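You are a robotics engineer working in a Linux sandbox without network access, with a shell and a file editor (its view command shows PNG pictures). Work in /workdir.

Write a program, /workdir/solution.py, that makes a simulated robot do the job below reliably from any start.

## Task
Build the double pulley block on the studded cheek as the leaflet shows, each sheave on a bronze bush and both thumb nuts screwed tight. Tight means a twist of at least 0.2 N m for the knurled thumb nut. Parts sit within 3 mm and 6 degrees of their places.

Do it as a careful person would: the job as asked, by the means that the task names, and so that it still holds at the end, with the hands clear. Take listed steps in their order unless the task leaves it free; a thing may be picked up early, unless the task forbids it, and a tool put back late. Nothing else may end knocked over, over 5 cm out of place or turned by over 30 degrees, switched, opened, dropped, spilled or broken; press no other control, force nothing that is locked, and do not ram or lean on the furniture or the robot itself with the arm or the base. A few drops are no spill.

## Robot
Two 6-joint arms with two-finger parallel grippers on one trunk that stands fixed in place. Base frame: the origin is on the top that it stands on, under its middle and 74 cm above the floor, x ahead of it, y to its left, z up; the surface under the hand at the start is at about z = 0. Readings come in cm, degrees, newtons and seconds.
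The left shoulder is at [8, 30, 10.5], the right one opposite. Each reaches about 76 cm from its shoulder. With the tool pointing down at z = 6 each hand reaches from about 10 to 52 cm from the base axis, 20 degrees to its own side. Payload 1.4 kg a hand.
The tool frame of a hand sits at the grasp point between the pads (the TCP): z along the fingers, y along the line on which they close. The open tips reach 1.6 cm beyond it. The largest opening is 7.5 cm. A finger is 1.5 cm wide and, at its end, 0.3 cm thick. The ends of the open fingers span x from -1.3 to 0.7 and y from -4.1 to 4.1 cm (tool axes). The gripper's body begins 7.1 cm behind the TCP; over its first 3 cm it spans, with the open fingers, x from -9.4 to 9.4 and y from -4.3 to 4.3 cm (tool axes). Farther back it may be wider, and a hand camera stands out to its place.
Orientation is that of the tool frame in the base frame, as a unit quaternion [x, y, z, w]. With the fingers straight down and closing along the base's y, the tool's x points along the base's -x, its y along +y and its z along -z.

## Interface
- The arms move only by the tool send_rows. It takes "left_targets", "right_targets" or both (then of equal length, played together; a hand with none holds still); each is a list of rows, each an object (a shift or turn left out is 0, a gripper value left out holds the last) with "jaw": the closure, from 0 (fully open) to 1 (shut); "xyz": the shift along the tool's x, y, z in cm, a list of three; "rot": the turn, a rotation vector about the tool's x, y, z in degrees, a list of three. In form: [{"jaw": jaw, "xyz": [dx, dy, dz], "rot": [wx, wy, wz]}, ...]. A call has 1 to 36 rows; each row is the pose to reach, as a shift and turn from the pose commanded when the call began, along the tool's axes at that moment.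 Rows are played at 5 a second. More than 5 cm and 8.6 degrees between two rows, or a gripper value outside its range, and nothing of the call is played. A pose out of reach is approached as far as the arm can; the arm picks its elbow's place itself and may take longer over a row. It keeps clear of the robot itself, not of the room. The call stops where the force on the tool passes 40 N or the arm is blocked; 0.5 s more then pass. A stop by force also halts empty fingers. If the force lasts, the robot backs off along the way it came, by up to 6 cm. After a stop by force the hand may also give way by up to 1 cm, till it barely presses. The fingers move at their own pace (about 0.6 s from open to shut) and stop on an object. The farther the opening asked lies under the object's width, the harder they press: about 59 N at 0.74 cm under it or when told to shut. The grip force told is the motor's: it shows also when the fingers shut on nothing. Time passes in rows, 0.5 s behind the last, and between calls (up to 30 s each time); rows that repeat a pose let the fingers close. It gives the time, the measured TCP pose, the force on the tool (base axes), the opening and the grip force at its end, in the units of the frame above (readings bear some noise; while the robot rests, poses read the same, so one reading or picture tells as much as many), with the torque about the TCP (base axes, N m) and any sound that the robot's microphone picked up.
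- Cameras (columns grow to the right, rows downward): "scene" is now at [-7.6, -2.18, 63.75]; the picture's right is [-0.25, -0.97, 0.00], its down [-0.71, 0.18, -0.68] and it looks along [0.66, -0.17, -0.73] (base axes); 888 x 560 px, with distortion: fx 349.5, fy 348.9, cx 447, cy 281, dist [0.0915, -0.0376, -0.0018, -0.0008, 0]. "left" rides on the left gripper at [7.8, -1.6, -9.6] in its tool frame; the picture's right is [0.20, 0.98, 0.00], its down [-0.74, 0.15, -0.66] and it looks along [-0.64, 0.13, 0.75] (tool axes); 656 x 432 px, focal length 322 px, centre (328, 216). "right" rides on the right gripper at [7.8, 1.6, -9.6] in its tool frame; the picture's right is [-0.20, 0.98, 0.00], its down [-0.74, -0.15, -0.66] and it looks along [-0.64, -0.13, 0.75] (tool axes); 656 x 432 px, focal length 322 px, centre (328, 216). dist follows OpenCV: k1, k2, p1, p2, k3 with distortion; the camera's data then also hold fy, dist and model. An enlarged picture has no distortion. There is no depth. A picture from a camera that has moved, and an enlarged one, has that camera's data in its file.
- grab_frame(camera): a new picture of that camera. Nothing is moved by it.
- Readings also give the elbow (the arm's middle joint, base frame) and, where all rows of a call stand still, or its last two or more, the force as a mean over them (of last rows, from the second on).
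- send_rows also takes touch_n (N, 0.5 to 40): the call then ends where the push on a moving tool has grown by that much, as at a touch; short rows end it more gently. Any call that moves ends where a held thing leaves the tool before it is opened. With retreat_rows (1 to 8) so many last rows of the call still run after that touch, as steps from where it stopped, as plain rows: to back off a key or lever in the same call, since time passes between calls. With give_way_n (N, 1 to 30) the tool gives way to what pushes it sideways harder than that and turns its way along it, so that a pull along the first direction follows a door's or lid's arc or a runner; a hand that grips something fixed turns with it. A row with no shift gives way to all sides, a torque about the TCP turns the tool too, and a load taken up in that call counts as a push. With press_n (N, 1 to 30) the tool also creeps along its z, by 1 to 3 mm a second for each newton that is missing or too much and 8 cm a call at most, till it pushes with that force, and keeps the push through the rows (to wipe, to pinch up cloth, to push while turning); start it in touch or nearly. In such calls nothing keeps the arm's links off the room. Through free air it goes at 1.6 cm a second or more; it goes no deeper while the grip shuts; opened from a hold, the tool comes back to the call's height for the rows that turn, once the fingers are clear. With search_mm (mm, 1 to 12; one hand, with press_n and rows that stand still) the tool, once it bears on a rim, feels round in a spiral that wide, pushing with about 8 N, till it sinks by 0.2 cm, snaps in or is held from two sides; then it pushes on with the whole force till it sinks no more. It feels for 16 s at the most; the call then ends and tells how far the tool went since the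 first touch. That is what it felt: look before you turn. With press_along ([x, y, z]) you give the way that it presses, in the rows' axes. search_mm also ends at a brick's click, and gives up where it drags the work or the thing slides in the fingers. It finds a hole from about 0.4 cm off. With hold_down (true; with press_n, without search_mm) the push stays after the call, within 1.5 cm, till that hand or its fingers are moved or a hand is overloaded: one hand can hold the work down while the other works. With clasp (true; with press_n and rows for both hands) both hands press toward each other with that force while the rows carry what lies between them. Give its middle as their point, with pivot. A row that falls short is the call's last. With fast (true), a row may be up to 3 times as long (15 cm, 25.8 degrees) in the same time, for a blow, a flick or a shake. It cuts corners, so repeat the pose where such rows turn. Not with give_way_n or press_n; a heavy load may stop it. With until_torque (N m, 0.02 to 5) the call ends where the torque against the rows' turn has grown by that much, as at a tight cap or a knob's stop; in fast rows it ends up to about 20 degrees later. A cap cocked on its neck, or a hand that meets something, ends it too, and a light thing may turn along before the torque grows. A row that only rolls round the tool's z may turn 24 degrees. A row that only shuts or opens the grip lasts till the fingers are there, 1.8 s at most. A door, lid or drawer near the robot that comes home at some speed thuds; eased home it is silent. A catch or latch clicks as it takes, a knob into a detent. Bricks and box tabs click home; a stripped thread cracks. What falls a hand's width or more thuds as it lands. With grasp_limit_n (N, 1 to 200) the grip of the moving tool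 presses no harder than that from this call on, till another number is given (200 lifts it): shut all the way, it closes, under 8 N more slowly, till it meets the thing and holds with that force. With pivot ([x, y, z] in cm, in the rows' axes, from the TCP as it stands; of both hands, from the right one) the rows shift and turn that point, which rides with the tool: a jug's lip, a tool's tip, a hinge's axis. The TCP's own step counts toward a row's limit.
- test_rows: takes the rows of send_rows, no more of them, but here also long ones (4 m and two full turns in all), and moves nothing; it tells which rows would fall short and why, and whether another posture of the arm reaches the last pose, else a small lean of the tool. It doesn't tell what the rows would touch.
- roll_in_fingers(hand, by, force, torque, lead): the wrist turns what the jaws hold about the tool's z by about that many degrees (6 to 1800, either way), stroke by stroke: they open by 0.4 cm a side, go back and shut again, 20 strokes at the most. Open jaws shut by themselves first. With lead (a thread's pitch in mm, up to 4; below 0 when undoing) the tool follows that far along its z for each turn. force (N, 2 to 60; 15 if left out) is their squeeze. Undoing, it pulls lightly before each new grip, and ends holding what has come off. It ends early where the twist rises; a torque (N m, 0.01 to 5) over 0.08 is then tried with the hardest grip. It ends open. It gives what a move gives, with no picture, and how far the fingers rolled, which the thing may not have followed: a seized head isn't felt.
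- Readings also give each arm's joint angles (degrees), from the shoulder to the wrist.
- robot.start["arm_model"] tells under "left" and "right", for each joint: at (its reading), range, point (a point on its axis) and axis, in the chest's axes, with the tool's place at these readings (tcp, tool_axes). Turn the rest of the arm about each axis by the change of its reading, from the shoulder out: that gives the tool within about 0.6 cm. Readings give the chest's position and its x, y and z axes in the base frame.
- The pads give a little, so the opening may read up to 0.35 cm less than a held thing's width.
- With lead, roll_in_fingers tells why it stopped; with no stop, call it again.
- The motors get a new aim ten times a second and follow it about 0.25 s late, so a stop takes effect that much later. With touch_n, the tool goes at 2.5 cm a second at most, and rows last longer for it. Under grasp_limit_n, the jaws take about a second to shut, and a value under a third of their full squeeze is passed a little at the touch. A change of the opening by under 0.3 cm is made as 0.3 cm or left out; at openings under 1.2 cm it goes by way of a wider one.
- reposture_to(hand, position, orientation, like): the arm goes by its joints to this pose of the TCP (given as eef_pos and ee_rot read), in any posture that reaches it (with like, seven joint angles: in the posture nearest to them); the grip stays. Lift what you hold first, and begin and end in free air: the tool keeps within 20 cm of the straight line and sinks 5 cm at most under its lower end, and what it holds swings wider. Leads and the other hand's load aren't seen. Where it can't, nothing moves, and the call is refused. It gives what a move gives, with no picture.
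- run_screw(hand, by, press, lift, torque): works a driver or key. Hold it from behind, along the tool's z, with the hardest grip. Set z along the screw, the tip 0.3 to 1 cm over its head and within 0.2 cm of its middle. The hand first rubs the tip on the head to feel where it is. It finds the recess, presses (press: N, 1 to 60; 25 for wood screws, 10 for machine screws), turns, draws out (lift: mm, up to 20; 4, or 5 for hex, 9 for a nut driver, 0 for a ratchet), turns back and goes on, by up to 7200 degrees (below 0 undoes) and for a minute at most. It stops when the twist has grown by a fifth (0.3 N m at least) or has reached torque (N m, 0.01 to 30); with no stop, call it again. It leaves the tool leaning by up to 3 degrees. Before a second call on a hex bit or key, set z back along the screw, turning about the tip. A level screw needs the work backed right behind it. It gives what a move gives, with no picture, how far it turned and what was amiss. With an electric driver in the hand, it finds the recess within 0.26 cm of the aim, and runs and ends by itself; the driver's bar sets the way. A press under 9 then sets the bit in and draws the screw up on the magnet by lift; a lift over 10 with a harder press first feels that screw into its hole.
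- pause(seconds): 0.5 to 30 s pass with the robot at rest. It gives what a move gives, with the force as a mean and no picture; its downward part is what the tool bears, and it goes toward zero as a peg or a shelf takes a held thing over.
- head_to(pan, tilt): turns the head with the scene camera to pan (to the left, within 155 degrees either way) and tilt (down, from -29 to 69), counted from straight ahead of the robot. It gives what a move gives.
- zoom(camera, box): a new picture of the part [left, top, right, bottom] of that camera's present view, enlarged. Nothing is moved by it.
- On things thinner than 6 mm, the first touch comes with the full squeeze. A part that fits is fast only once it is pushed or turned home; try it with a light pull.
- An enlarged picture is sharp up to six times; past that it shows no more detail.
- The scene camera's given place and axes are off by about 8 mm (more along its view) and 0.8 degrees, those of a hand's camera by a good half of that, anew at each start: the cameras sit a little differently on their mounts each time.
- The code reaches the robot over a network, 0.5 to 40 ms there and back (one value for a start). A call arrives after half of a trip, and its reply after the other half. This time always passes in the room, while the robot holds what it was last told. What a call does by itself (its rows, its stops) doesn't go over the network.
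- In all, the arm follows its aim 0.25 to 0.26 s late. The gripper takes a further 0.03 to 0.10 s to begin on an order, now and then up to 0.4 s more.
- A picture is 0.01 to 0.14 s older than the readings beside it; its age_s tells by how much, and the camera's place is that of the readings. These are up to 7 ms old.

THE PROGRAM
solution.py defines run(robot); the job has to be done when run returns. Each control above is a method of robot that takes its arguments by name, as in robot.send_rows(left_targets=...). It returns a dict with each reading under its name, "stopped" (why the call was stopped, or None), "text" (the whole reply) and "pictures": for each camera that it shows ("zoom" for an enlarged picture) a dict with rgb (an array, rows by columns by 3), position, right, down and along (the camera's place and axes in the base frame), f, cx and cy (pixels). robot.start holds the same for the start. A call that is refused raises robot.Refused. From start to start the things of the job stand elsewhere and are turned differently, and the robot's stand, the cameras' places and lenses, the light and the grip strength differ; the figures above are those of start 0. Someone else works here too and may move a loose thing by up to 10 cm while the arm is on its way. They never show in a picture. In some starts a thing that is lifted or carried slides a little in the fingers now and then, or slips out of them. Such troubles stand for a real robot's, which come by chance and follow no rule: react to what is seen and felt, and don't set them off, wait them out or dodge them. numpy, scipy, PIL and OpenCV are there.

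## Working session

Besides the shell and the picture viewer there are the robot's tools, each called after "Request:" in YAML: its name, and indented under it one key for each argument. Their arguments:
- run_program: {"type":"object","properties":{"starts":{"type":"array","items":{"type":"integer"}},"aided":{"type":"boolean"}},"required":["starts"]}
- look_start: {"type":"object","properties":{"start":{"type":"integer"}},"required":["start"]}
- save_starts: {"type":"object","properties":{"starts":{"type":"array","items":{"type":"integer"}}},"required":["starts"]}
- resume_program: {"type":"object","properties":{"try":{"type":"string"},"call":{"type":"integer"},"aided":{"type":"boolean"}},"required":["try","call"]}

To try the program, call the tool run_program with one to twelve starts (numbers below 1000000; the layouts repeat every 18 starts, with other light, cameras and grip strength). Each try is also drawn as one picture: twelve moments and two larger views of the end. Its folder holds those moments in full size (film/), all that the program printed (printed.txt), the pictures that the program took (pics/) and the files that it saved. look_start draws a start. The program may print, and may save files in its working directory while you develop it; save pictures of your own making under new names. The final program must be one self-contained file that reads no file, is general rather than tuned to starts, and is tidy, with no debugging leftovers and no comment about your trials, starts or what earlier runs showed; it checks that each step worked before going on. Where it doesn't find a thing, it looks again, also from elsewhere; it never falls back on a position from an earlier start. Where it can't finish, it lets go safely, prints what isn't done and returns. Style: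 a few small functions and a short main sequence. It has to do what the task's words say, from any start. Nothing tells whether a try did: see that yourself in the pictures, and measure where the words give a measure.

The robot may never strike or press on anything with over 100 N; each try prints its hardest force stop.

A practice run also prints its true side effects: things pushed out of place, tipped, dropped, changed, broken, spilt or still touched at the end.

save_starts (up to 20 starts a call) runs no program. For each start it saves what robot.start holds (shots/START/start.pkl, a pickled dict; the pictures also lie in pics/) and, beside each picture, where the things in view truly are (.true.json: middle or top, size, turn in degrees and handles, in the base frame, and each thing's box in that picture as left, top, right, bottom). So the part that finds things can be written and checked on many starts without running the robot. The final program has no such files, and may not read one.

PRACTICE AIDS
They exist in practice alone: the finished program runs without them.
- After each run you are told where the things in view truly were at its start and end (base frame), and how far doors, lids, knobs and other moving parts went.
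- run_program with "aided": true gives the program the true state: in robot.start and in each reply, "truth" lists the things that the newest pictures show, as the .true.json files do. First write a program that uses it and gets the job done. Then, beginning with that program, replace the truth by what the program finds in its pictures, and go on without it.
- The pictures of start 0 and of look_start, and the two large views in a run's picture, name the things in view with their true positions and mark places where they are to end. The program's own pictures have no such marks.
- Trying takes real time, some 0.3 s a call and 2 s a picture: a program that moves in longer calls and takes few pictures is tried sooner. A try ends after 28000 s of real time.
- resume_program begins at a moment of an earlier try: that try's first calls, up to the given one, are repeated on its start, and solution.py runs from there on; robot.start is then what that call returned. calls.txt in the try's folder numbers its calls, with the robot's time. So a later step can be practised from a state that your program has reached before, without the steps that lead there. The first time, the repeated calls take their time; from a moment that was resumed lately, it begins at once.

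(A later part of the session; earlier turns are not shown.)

View /workdir/runs/002_start0/pics/001_zoom.png

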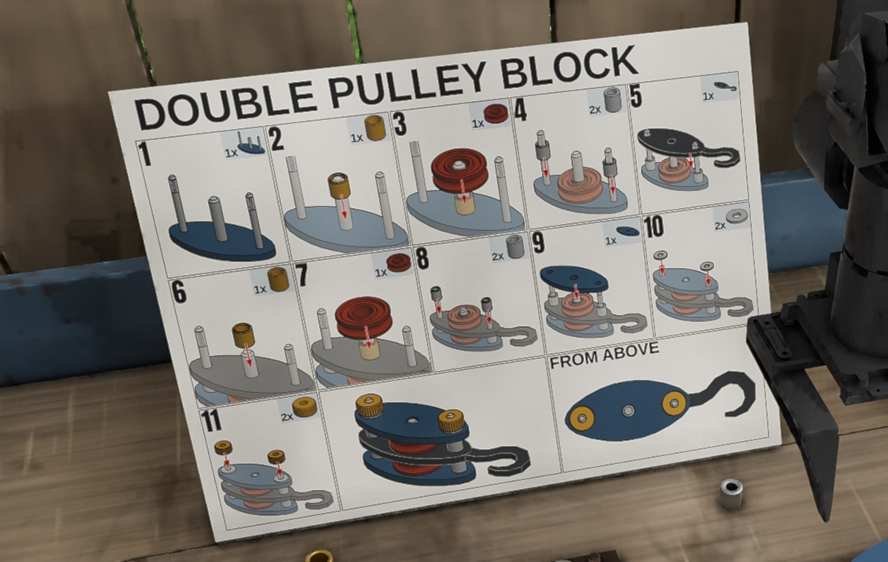

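View /workdir/runs/002_start0/pics/002_zoom.png

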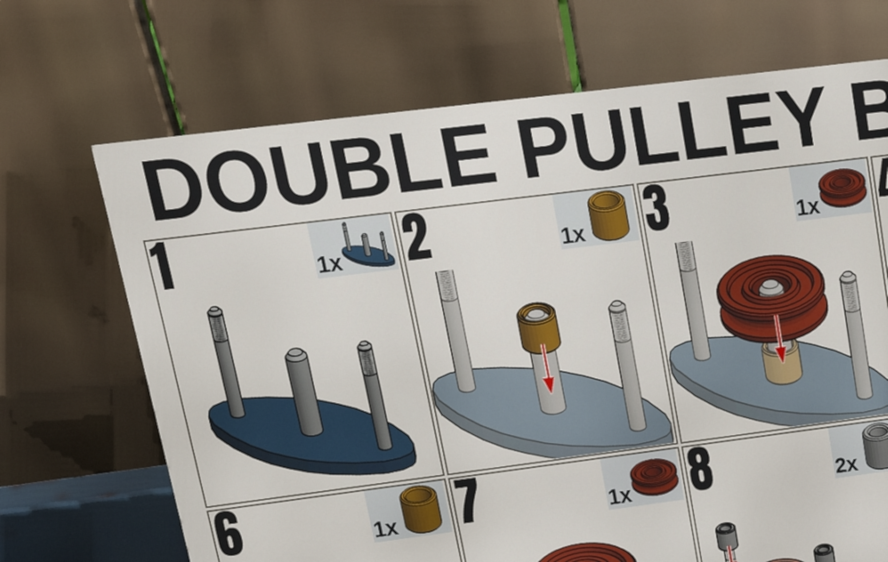

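View /workdir/runs/002_start0/pics/003_zoom.png

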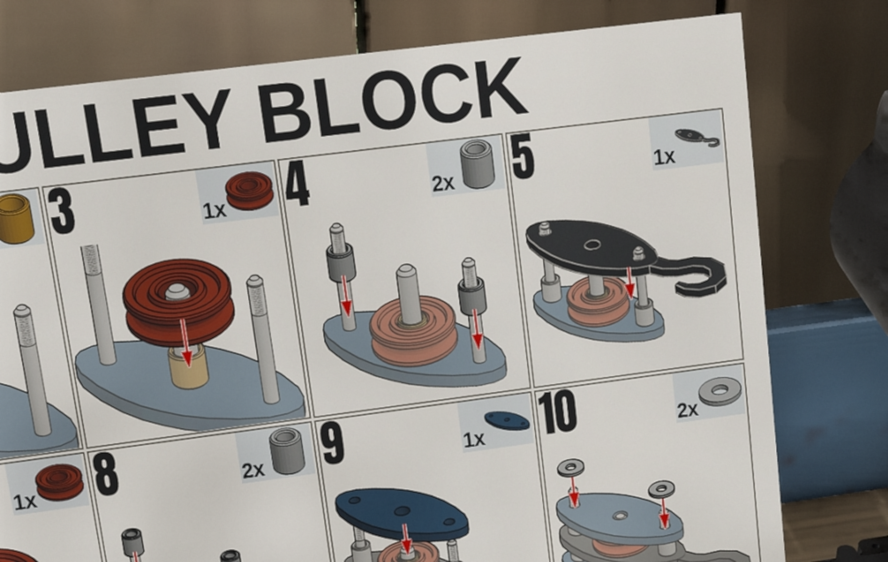

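View /workdir/runs/002_start0/pics/004_zoom.png

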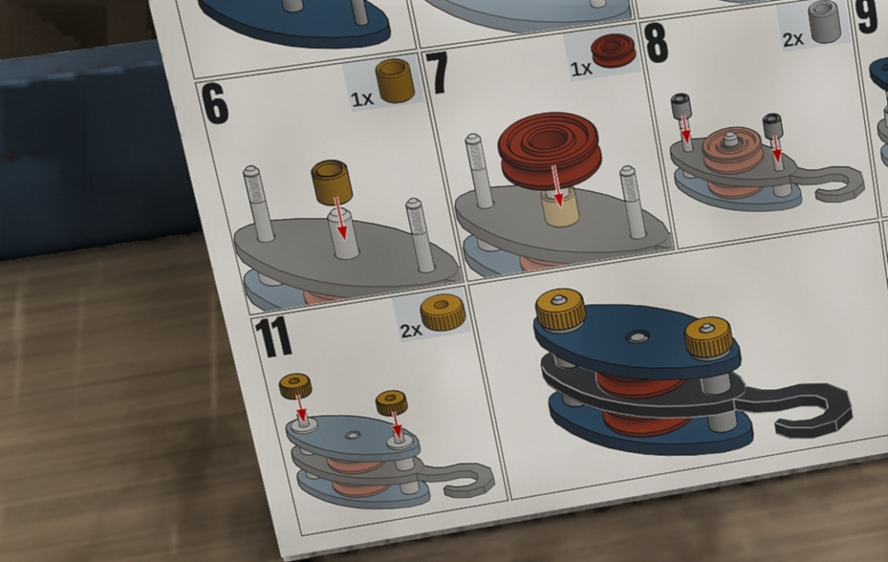

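View /workdir/runs/002_start0/pics/005_zoom.png

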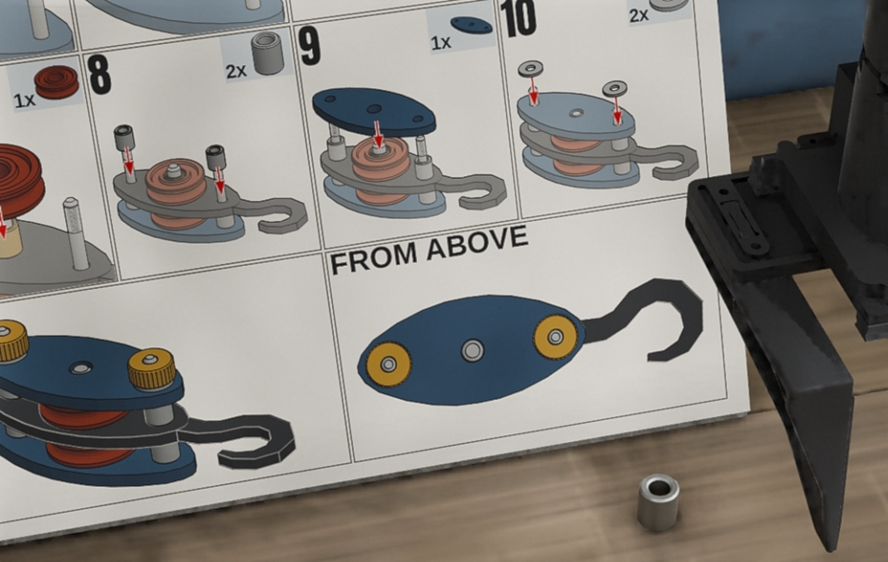

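View /workdir/runs/002_start0/pics/006_zoom.png

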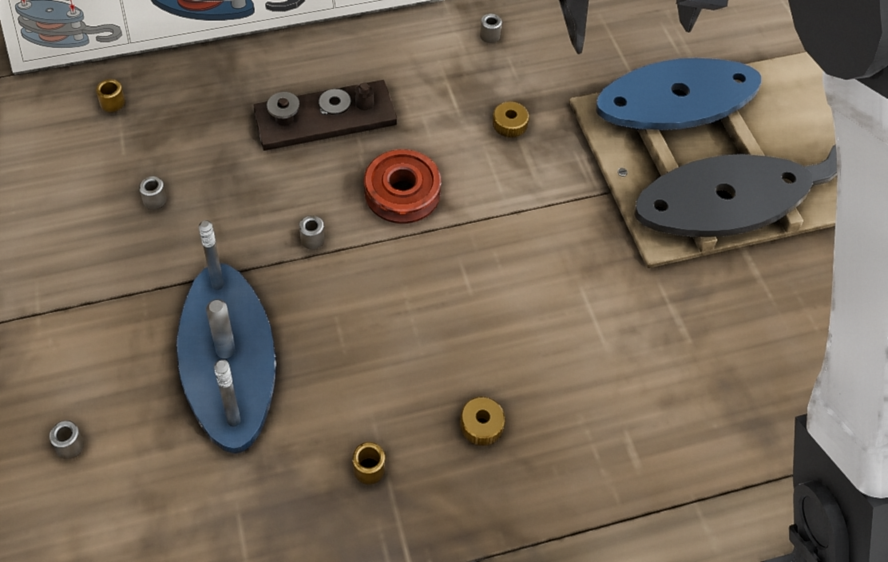

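View /workdir/runs/002_start0/pics/007_zoom.png

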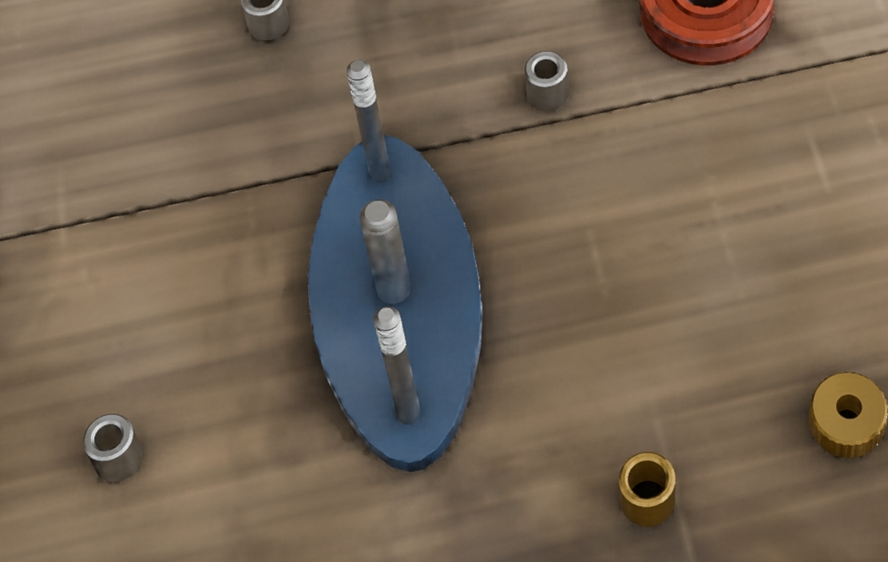

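View /workdir/runs/002_start0/film.png

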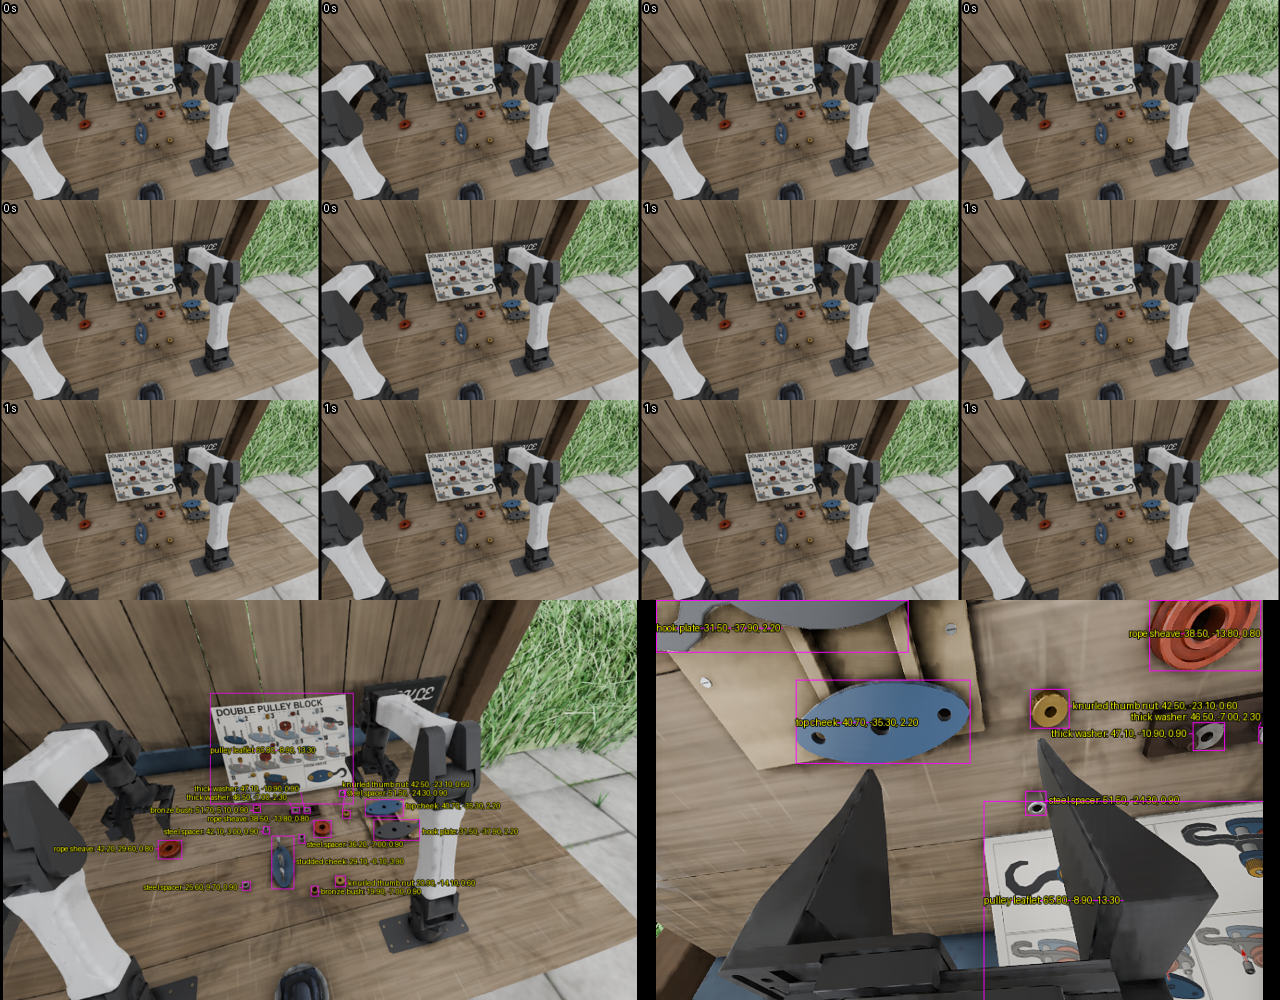

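```bash
cd /workdir; cat > /tmp/l.py <<'E'
import json,pickle,numpy as np,cv2
ims=[]
for s in range(18):
    d=pickle.load(open(f'shots/{s}/start.pkl','rb'))
    t={}
    for c in ('scene','left','right'):
        for x in json.load(open(f'shots/{s}/pics/000_{c}.true.json'))['things']:
            t[(x['name'],tuple(x['centre']))]=x
    print('---',s,d['head pan, tilt'],d['pictures']['scene']['position'],d['pictures']['scene']['f'],d['left_eef_pos'],d['right_eef_pos'],d['chest position'],len(t))
    for k,x in sorted(t.items()):
        print('   ',x['name'],x['centre'],x['size'],x['yaw'],x['tilt'],x['foot_top_z']) if s<2 else None
    print('   '+'; '.join(f"{x['name'].split()[-1][:4]} {x['centre'][0]:.0f},{x['centre'][1]:.0f}"+(f"/{x['yaw']:.0f}" if x['name'] in('studded cheek','hook plate','top cheek') else '')+(f" z{x['centre'][2]}" if 'wash' in x['name'] else '') for k,x in sorted(t.items())))
    ims.append(d['pictures']['scene']['rgb'])
for j in range(3):
    m=np.vstack([np.hstack(ims[j*6+i*2:j*6+i*2+2]) for i in range(3)])
    cv2.imwrite(f'/tmp/m{j}.png',m[:,:,::-1])
E
python3 /tmp/l.py
```

```text
--- 0 [-14.5, 47.0] [-7.6  -2.18 63.75] 349.5 [39.73, 29.65, 11.66] [39.66, -29.67, 12.2] [0.01, 0.02, 10.48] 16
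    bronze bush [19.9, -7.0, 0.9] [1.8, 1.7, 1.8] 19.0 0 [0.0, 1.8]
    bronze bush [51.7, 5.1, 0.9] [1.8, 1.7, 1.8] 147.0 0 [0.0, 1.8]
    hook plate [31.5, -37.9, 2.2] [19.7, 5.9, 0.8] -90.0 0 [1.8, 2.6]
    knurled thumb nut [20.9, -14.1, 0.6] [2.6, 2.6, 1.2] -69.0 0 [0.0, 1.2]
    knurled thumb nut [42.5, -23.1, 0.6] [2.6, 2.6, 1.2] 21.0 0 [0.0, 1.2]
    pulley leaflet [65.8, -8.9, 13.3] [42.0, 19.3, 26.5] -90.0 0 [0.0, 26.5]
    rope sheave [38.5, -13.8, 0.8] [5.3, 5.3, 1.6] -9.0 0 [0.0, 1.7]
    rope sheave [42.2, 29.6, 0.8] [5.3, 5.3, 1.6] -131.0 0 [0.0, 1.7]
    steel spacer [25.6, 9.7, 0.9] [1.6, 1.6, 1.8] 48.0 0 [0.0, 1.8]
    steel spacer [36.2, -7.0, 0.9] [1.6, 1.6, 1.8] 90.0 0 [0.0, 1.8]
    steel spacer [42.1, 3.0, 0.9] [1.6, 1.6, 1.8] -108.0 0 [0.0, 1.8]
    steel spacer [51.5, -24.3, 0.9] [1.6, 1.6, 1.8] -141.0 0 [0.0, 1.8]
    studded cheek [29.1, -0.1, 3.9] [12.8, 5.9, 7.7] 178.0 0 [0.0, 7.7]
    thick washer [46.5, -7.0, 2.3] [2.3, 2.3, 0.2] -90.0 0 [2.2, 2.5]
    thick washer [47.1, -10.9, 0.9] [2.3, 2.3, 0.2] -89.0 0 [0.8, 1.1]
    top cheek [40.7, -35.3, 2.2] [12.8, 5.9, 0.8] -90.0 0 [1.8, 2.6]
   bush 20,-7; bush 52,5; plat 32,-38/-90; nut 21,-14; nut 42,-23; leaf 66,-9; shea 38,-14; shea 42,30; spac 26,10; spac 36,-7; spac 42,3; spac 52,-24; chee 29,-0/178; wash 46,-7 z2.3; wash 47,-11 z0.9; chee 41,-35/-90
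--- 1 [-10.9, 59.8] [-8.91 -1.36 61.98] 445.4 [39.64, 29.68, 11.33] [39.82, -29.66, 12.1] [0.0, -0.0, 10.5] 16
    bronze bush [27.8, -36.1, 0.9] [1.8, 1.7, 1.8] 125.0 0 [0.0, 1.8]
    bronze bush [31.0, -22.6, 0.9] [1.8, 1.7, 1.8] 89.0 0 [0.0, 1.8]
    hook plate [56.7, -39.5, 2.2] [19.7, 5.9, 0.8] -42.0 0 [1.8, 2.6]
    knurled thumb nut [36.2, -16.3, 0.6] [2.6, 2.6, 1.2] 76.0 0 [0.0, 1.2]
    knurled thumb nut [61.4, -22.0, 0.6] [2.6, 2.6, 1.2] 27.0 0 [0.0, 1.2]
    pulley leaflet [62.3, 0.8, 13.3] [42.0, 19.3, 26.5] -41.0 0 [0.0, 26.5]
    rope sheave [12.9, 15.2, 0.8] [5.3, 5.3, 1.6] -90.0 0 [0.0, 1.7]
    rope sheave [45.3, -26.0, 0.8] [5.3, 5.3, 1.6] 39.0 0 [0.0, 1.7]
    steel spacer [8.8, -3.0, 0.9] [1.6, 1.6, 1.8] -99.0 0 [0.0, 1.8]
    steel spacer [16.7, -4.6, 0.9] [1.6, 1.6, 1.8] 2.0 0 [0.0, 1.8]
    steel spacer [24.5, -9.8, 0.9] [1.6, 1.6, 1.8] 132.0 0 [0.0, 1.8]
    steel spacer [31.5, -5.8, 0.9] [1.6, 1.6, 1.8] 103.0 0 [0.0, 1.8]
    studded cheek [22.5, 2.5, 3.9] [12.8, 5.9, 7.7] 141.0 0 [0.0, 7.7]
    thick washer [44.9, -7.4, 2.3] [2.3, 2.3, 0.2] -45.0 0 [2.2, 2.5]
    thick washer [49.1, -11.7, 2.3] [2.3, 2.3, 0.2] -45.0 0 [2.2, 2.5]
    top cheek [60.8, -31.5, 2.2] [12.8, 5.9, 0.8] -45.0 0 [1.8, 2.6]
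   bush 28,-36; bush 31,-23; plat 57,-40/-42; nut 36,-16; nut 61,-22; leaf 62,1; shea 13,15; shea 45,-26; spac 9,-3; spac 17,-5; spac 24,-10; spac 32,-6; chee 22,2/141; wash 45,-7 z2.3; wash 49,-12 z2.3; chee 61,-32/-45
--- 2 [-7.5, 59.4] [-8.79 -0.95 62.02] 398.6 [39.63, 30.03, 11.45] [39.63, -29.64, 12.22] [-0.01, 0.01, 10.5] 16
   bush 8,1; bush 41,-13; plat 60,-36/-45; nut 22,-21; nut 50,-26; leaf 62,7; shea 32,10; shea 48,-17; spac 20,7; spac 36,-26; spac 44,-1; spac 50,0; chee 28,-1/144; wash 49,-6 z0.9; wash 53,-8 z2.3; chee 64,-28/-45
--- 3 [4.8, 53.0] [-7.99  0.68 62.87] 367.6 [39.68, 29.64, 12.57] [39.51, -29.67, 12.25] [0.01, 0.02, 10.51] 16
   bush 28,17; bush 58,27; plat 32,-28/-90; nut 40,-4; nut 50,-11; leaf 66,2; shea 17,30; shea 38,4; spac 15,-12; spac 20,12; spac 23,38; spac 27,-11; chee 25,-3/-13; wash 46,-3 z2.3; wash 47,1 z0.9; chee 41,-25/-90
--- 4 [4.1, 66.4] [-9.7   0.45 61.2 ] 343.2 [39.63, 29.7, 11.33] [39.87, -29.66, 12.07] [-0.0, 0.01, 10.52] 16
   bush 24,26; bush 45,18; plat 26,-33/-90; nut 13,-19; nut 18,-24; leaf 56,-11; shea 27,9; shea 52,25; spac 30,-12; spac 36,12; spac 36,-17; spac 39,4; chee 31,-3/-89; wash 42,-8 z2.3; wash 42,-2 z2.3; chee 36,-30/-90
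--- 5 [2.8, 51.7] [-7.82  0.4  63.06] 374.0 [39.5, 29.68, 11.68] [39.66, -29.7, 12.16] [0.01, 0.0, 10.5] 16
   bush 28,20; bush 30,15; plat 32,-38/-91; nut 38,-4; nut 46,-22; leaf 63,2; shea 37,12; shea 46,3; spac 28,-8; spac 30,1; spac 36,33; spac 45,22; chee 22,-4/-88; wash 46,-13 z2.3; wash 46,-7 z2.3; chee 41,-35/-90
--- 6 [-18.0, 54.8] [-8.55 -2.42 62.63] 352.9 [39.75, 29.62, 10.58] [39.74, -29.7, 12.18] [0.01, 0.01, 10.52] 16
   bush 40,-14; bush 44,12; plat 33,-38/-90; nut 15,-5; nut 28,-3; leaf 66,-10; shea 31,-12; shea 31,16; spac 20,21; spac 32,26; spac 35,3; spac 42,5; chee 49,-31/101; wash 46,-9 z0.9; wash 46,-13 z2.3; chee 41,-35/-90
--- 7 [-7.0, 55.0] [-8.25 -0.96 62.61] 446.7 [30.41, 29.72, 13.18] [39.71, -29.67, 12.17] [0.01, -0.01, 10.5] 16
   bush 35,-16; bush 61,-15; plat 56,-33/-45; nut 23,-21; nut 44,-14; leaf 57,15; shea 26,-1; shea 37,-9; spac 17,15; spac 22,16; spac 27,-10; spac 38,9; chee 45,-39/-63; wash 45,-0 z2.3; wash 48,-3 z1.6; chee 61,-24/-45
--- 8 [-15.9, 51.4] [-8.09 -2.25 63.11] 361.8 [39.55, 29.68, 11.73] [39.65, -29.66, 12.17] [-0.01, 0.0, 10.52] 15
   bush 35,-16; bush 51,-17; plat 60,-36/-45; nut 32,-10; nut 52,-45; leaf 64,6; shea 15,1; shea 23,16; spac 14,22; spac 38,-1; spac 39,-9; spac 41,-13; chee 42,-24/59; wash 53,-8 z2.3; chee 64,-29/-44
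--- 9 [-38.4, 61.4] [-10.51  -4.35  61.77] 380.4 [39.66, 29.68, 11.7] [39.67, -29.65, 12.19] [0.02, -0.01, 10.5] 16
   bush 22,-2; bush 33,-8; plat 56,-47/-45; nut 46,-25; nut 72,-31; leaf 59,-1; shea 11,4; shea 30,-27; spac 21,-19; spac 32,-2; spac 37,-12; spac 46,-7; chee 34,-42/-81; wash 47,-15 z0.9; wash 49,-19 z2.3; chee 60,-39/-41
--- 10 [6.4, 56.7] [-8.44  0.85 62.38] 360.5 [30.47, 29.74, 12.98] [39.76, -29.57, 12.17] [0.01, 0.02, 10.49] 16
   bush 23,-14; bush 39,27; plat 53,-29/-46; nut 31,-16; nut 34,-32; leaf 60,10; shea 13,16; shea 21,10; spac 13,-6; spac 34,17; spac 35,-22; spac 37,11; chee 29,-6/-122; wash 41,3 z2.3; wash 44,0 z0.9; chee 57,-21/-45
--- 11 [-11.0, 61.7] [-9.16 -1.33 61.74] 387.4 [39.68, 29.68, 12.55] [39.69, -29.69, 12.22] [0.01, -0.0, 10.5] 16
   bush 18,-3; bush 28,10; plat 32,-38/-90; nut 24,-25; nut 48,-26; leaf 65,-11; shea 14,3; shea 37,8; spac 19,-11; spac 36,-8; spac 47,28; spac 48,7; chee 27,-14/79; wash 46,-13 z2.3; wash 47,-9 z0.9; chee 39,-36/-89
--- 12 [-12.8, 58.7] [-8.83 -1.63 62.11] 427.0 [39.74, 29.66, 11.59] [39.84, -29.7, 12.16] [-0.02, 0.01, 10.49] 16
   bush 15,1; bush 45,12; plat 26,-33/-90; nut 14,-11; nut 18,-12; leaf 60,-10; shea 15,24; shea 31,32; spac 26,-8; spac 29,-14; spac 39,10; spac 46,-13; chee 27,5/-105; wash 42,-8 z2.3; wash 42,-2 z2.3; chee 36,-30/-90
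--- 13 [-6.5, 50.6] [-7.75 -0.94 63.22] 340.6 [39.78, 29.66, 11.94] [39.61, -29.77, 12.28] [0.01, 0.02, 10.52] 16
   bush 37,18; bush 40,-24; plat 32,-38/-90; nut 33,-18; nut 48,-22; leaf 66,-15; shea 36,32; shea 39,6; spac 22,-13; spac 26,7; spac 35,24; spac 40,-18; chee 32,-8/-167; wash 46,-13 z2.3; wash 46,-7 z2.3; chee 40,-35/-89
--- 14 [-29.5, 52.6] [-8.96 -3.98 62.94] 347.5 [39.73, 29.71, 11.72] [39.64, -29.72, 12.23] [-0.01, -0.0, 10.51] 16
   bush 14,-13; bush 40,-20; plat 28,-63/-93; nut 20,-58; nut 34,-46; leaf 61,-42; shea 14,-40; shea 54,-12; spac 16,-18; spac 21,-20; spac 34,-10; spac 43,3; chee 3,-52/156; wash 42,-38 z2.3; wash 42,-33 z1.6; chee 36,-60/-90
--- 15 [-6.1, 55.1] [-8.24 -0.84 62.59] 376.3 [39.59, 29.66, 12.37] [39.87, -29.66, 12.72] [-0.0, -0.01, 10.51] 16
   bush 19,-15; bush 20,-9; plat 32,-38/-90; nut 34,1; nut 48,-30; leaf 66,-10; shea 40,5; shea 49,15; spac 23,10; spac 32,10; spac 36,14; spac 39,-4; chee 30,-10/-87; wash 46,-13 z2.3; wash 46,-7 z2.3; chee 41,-35/-90
--- 16 [-8.0, 58.0] [-8.63 -1.04 62.2 ] 374.8 [39.78, 29.63, 12.15] [39.55, -29.67, 12.69] [0.01, -0.0, 10.51] 16
   bush 41,-2; bush 62,10; plat 32,-38/-90; nut 25,-17; nut 47,-46; leaf 63,-19; shea 41,12; shea 44,20; spac 13,-13; spac 40,-16; spac 44,26; spac 48,7; chee 26,14/60; wash 46,-13 z2.3; wash 47,-9 z0.9; chee 41,-35/-90
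--- 17 [-12.4, 59.4] [-8.9  -1.55 62.02] 438.6 [30.14, 29.76, 14.68] [39.57, -29.71, 12.3] [0.0, 0.01, 10.5] 16
   bush 24,-8; bush 32,11; plat 53,-29/-45; nut 16,-16; nut 32,3; leaf 58,13; shea 11,-1; shea 32,-9; spac 4,12; spac 6,4; spac 22,13; spac 22,-0; chee 37,-37/153; wash 41,3 z2.3; wash 46,-1 z2.3; chee 57,-21/-45
```

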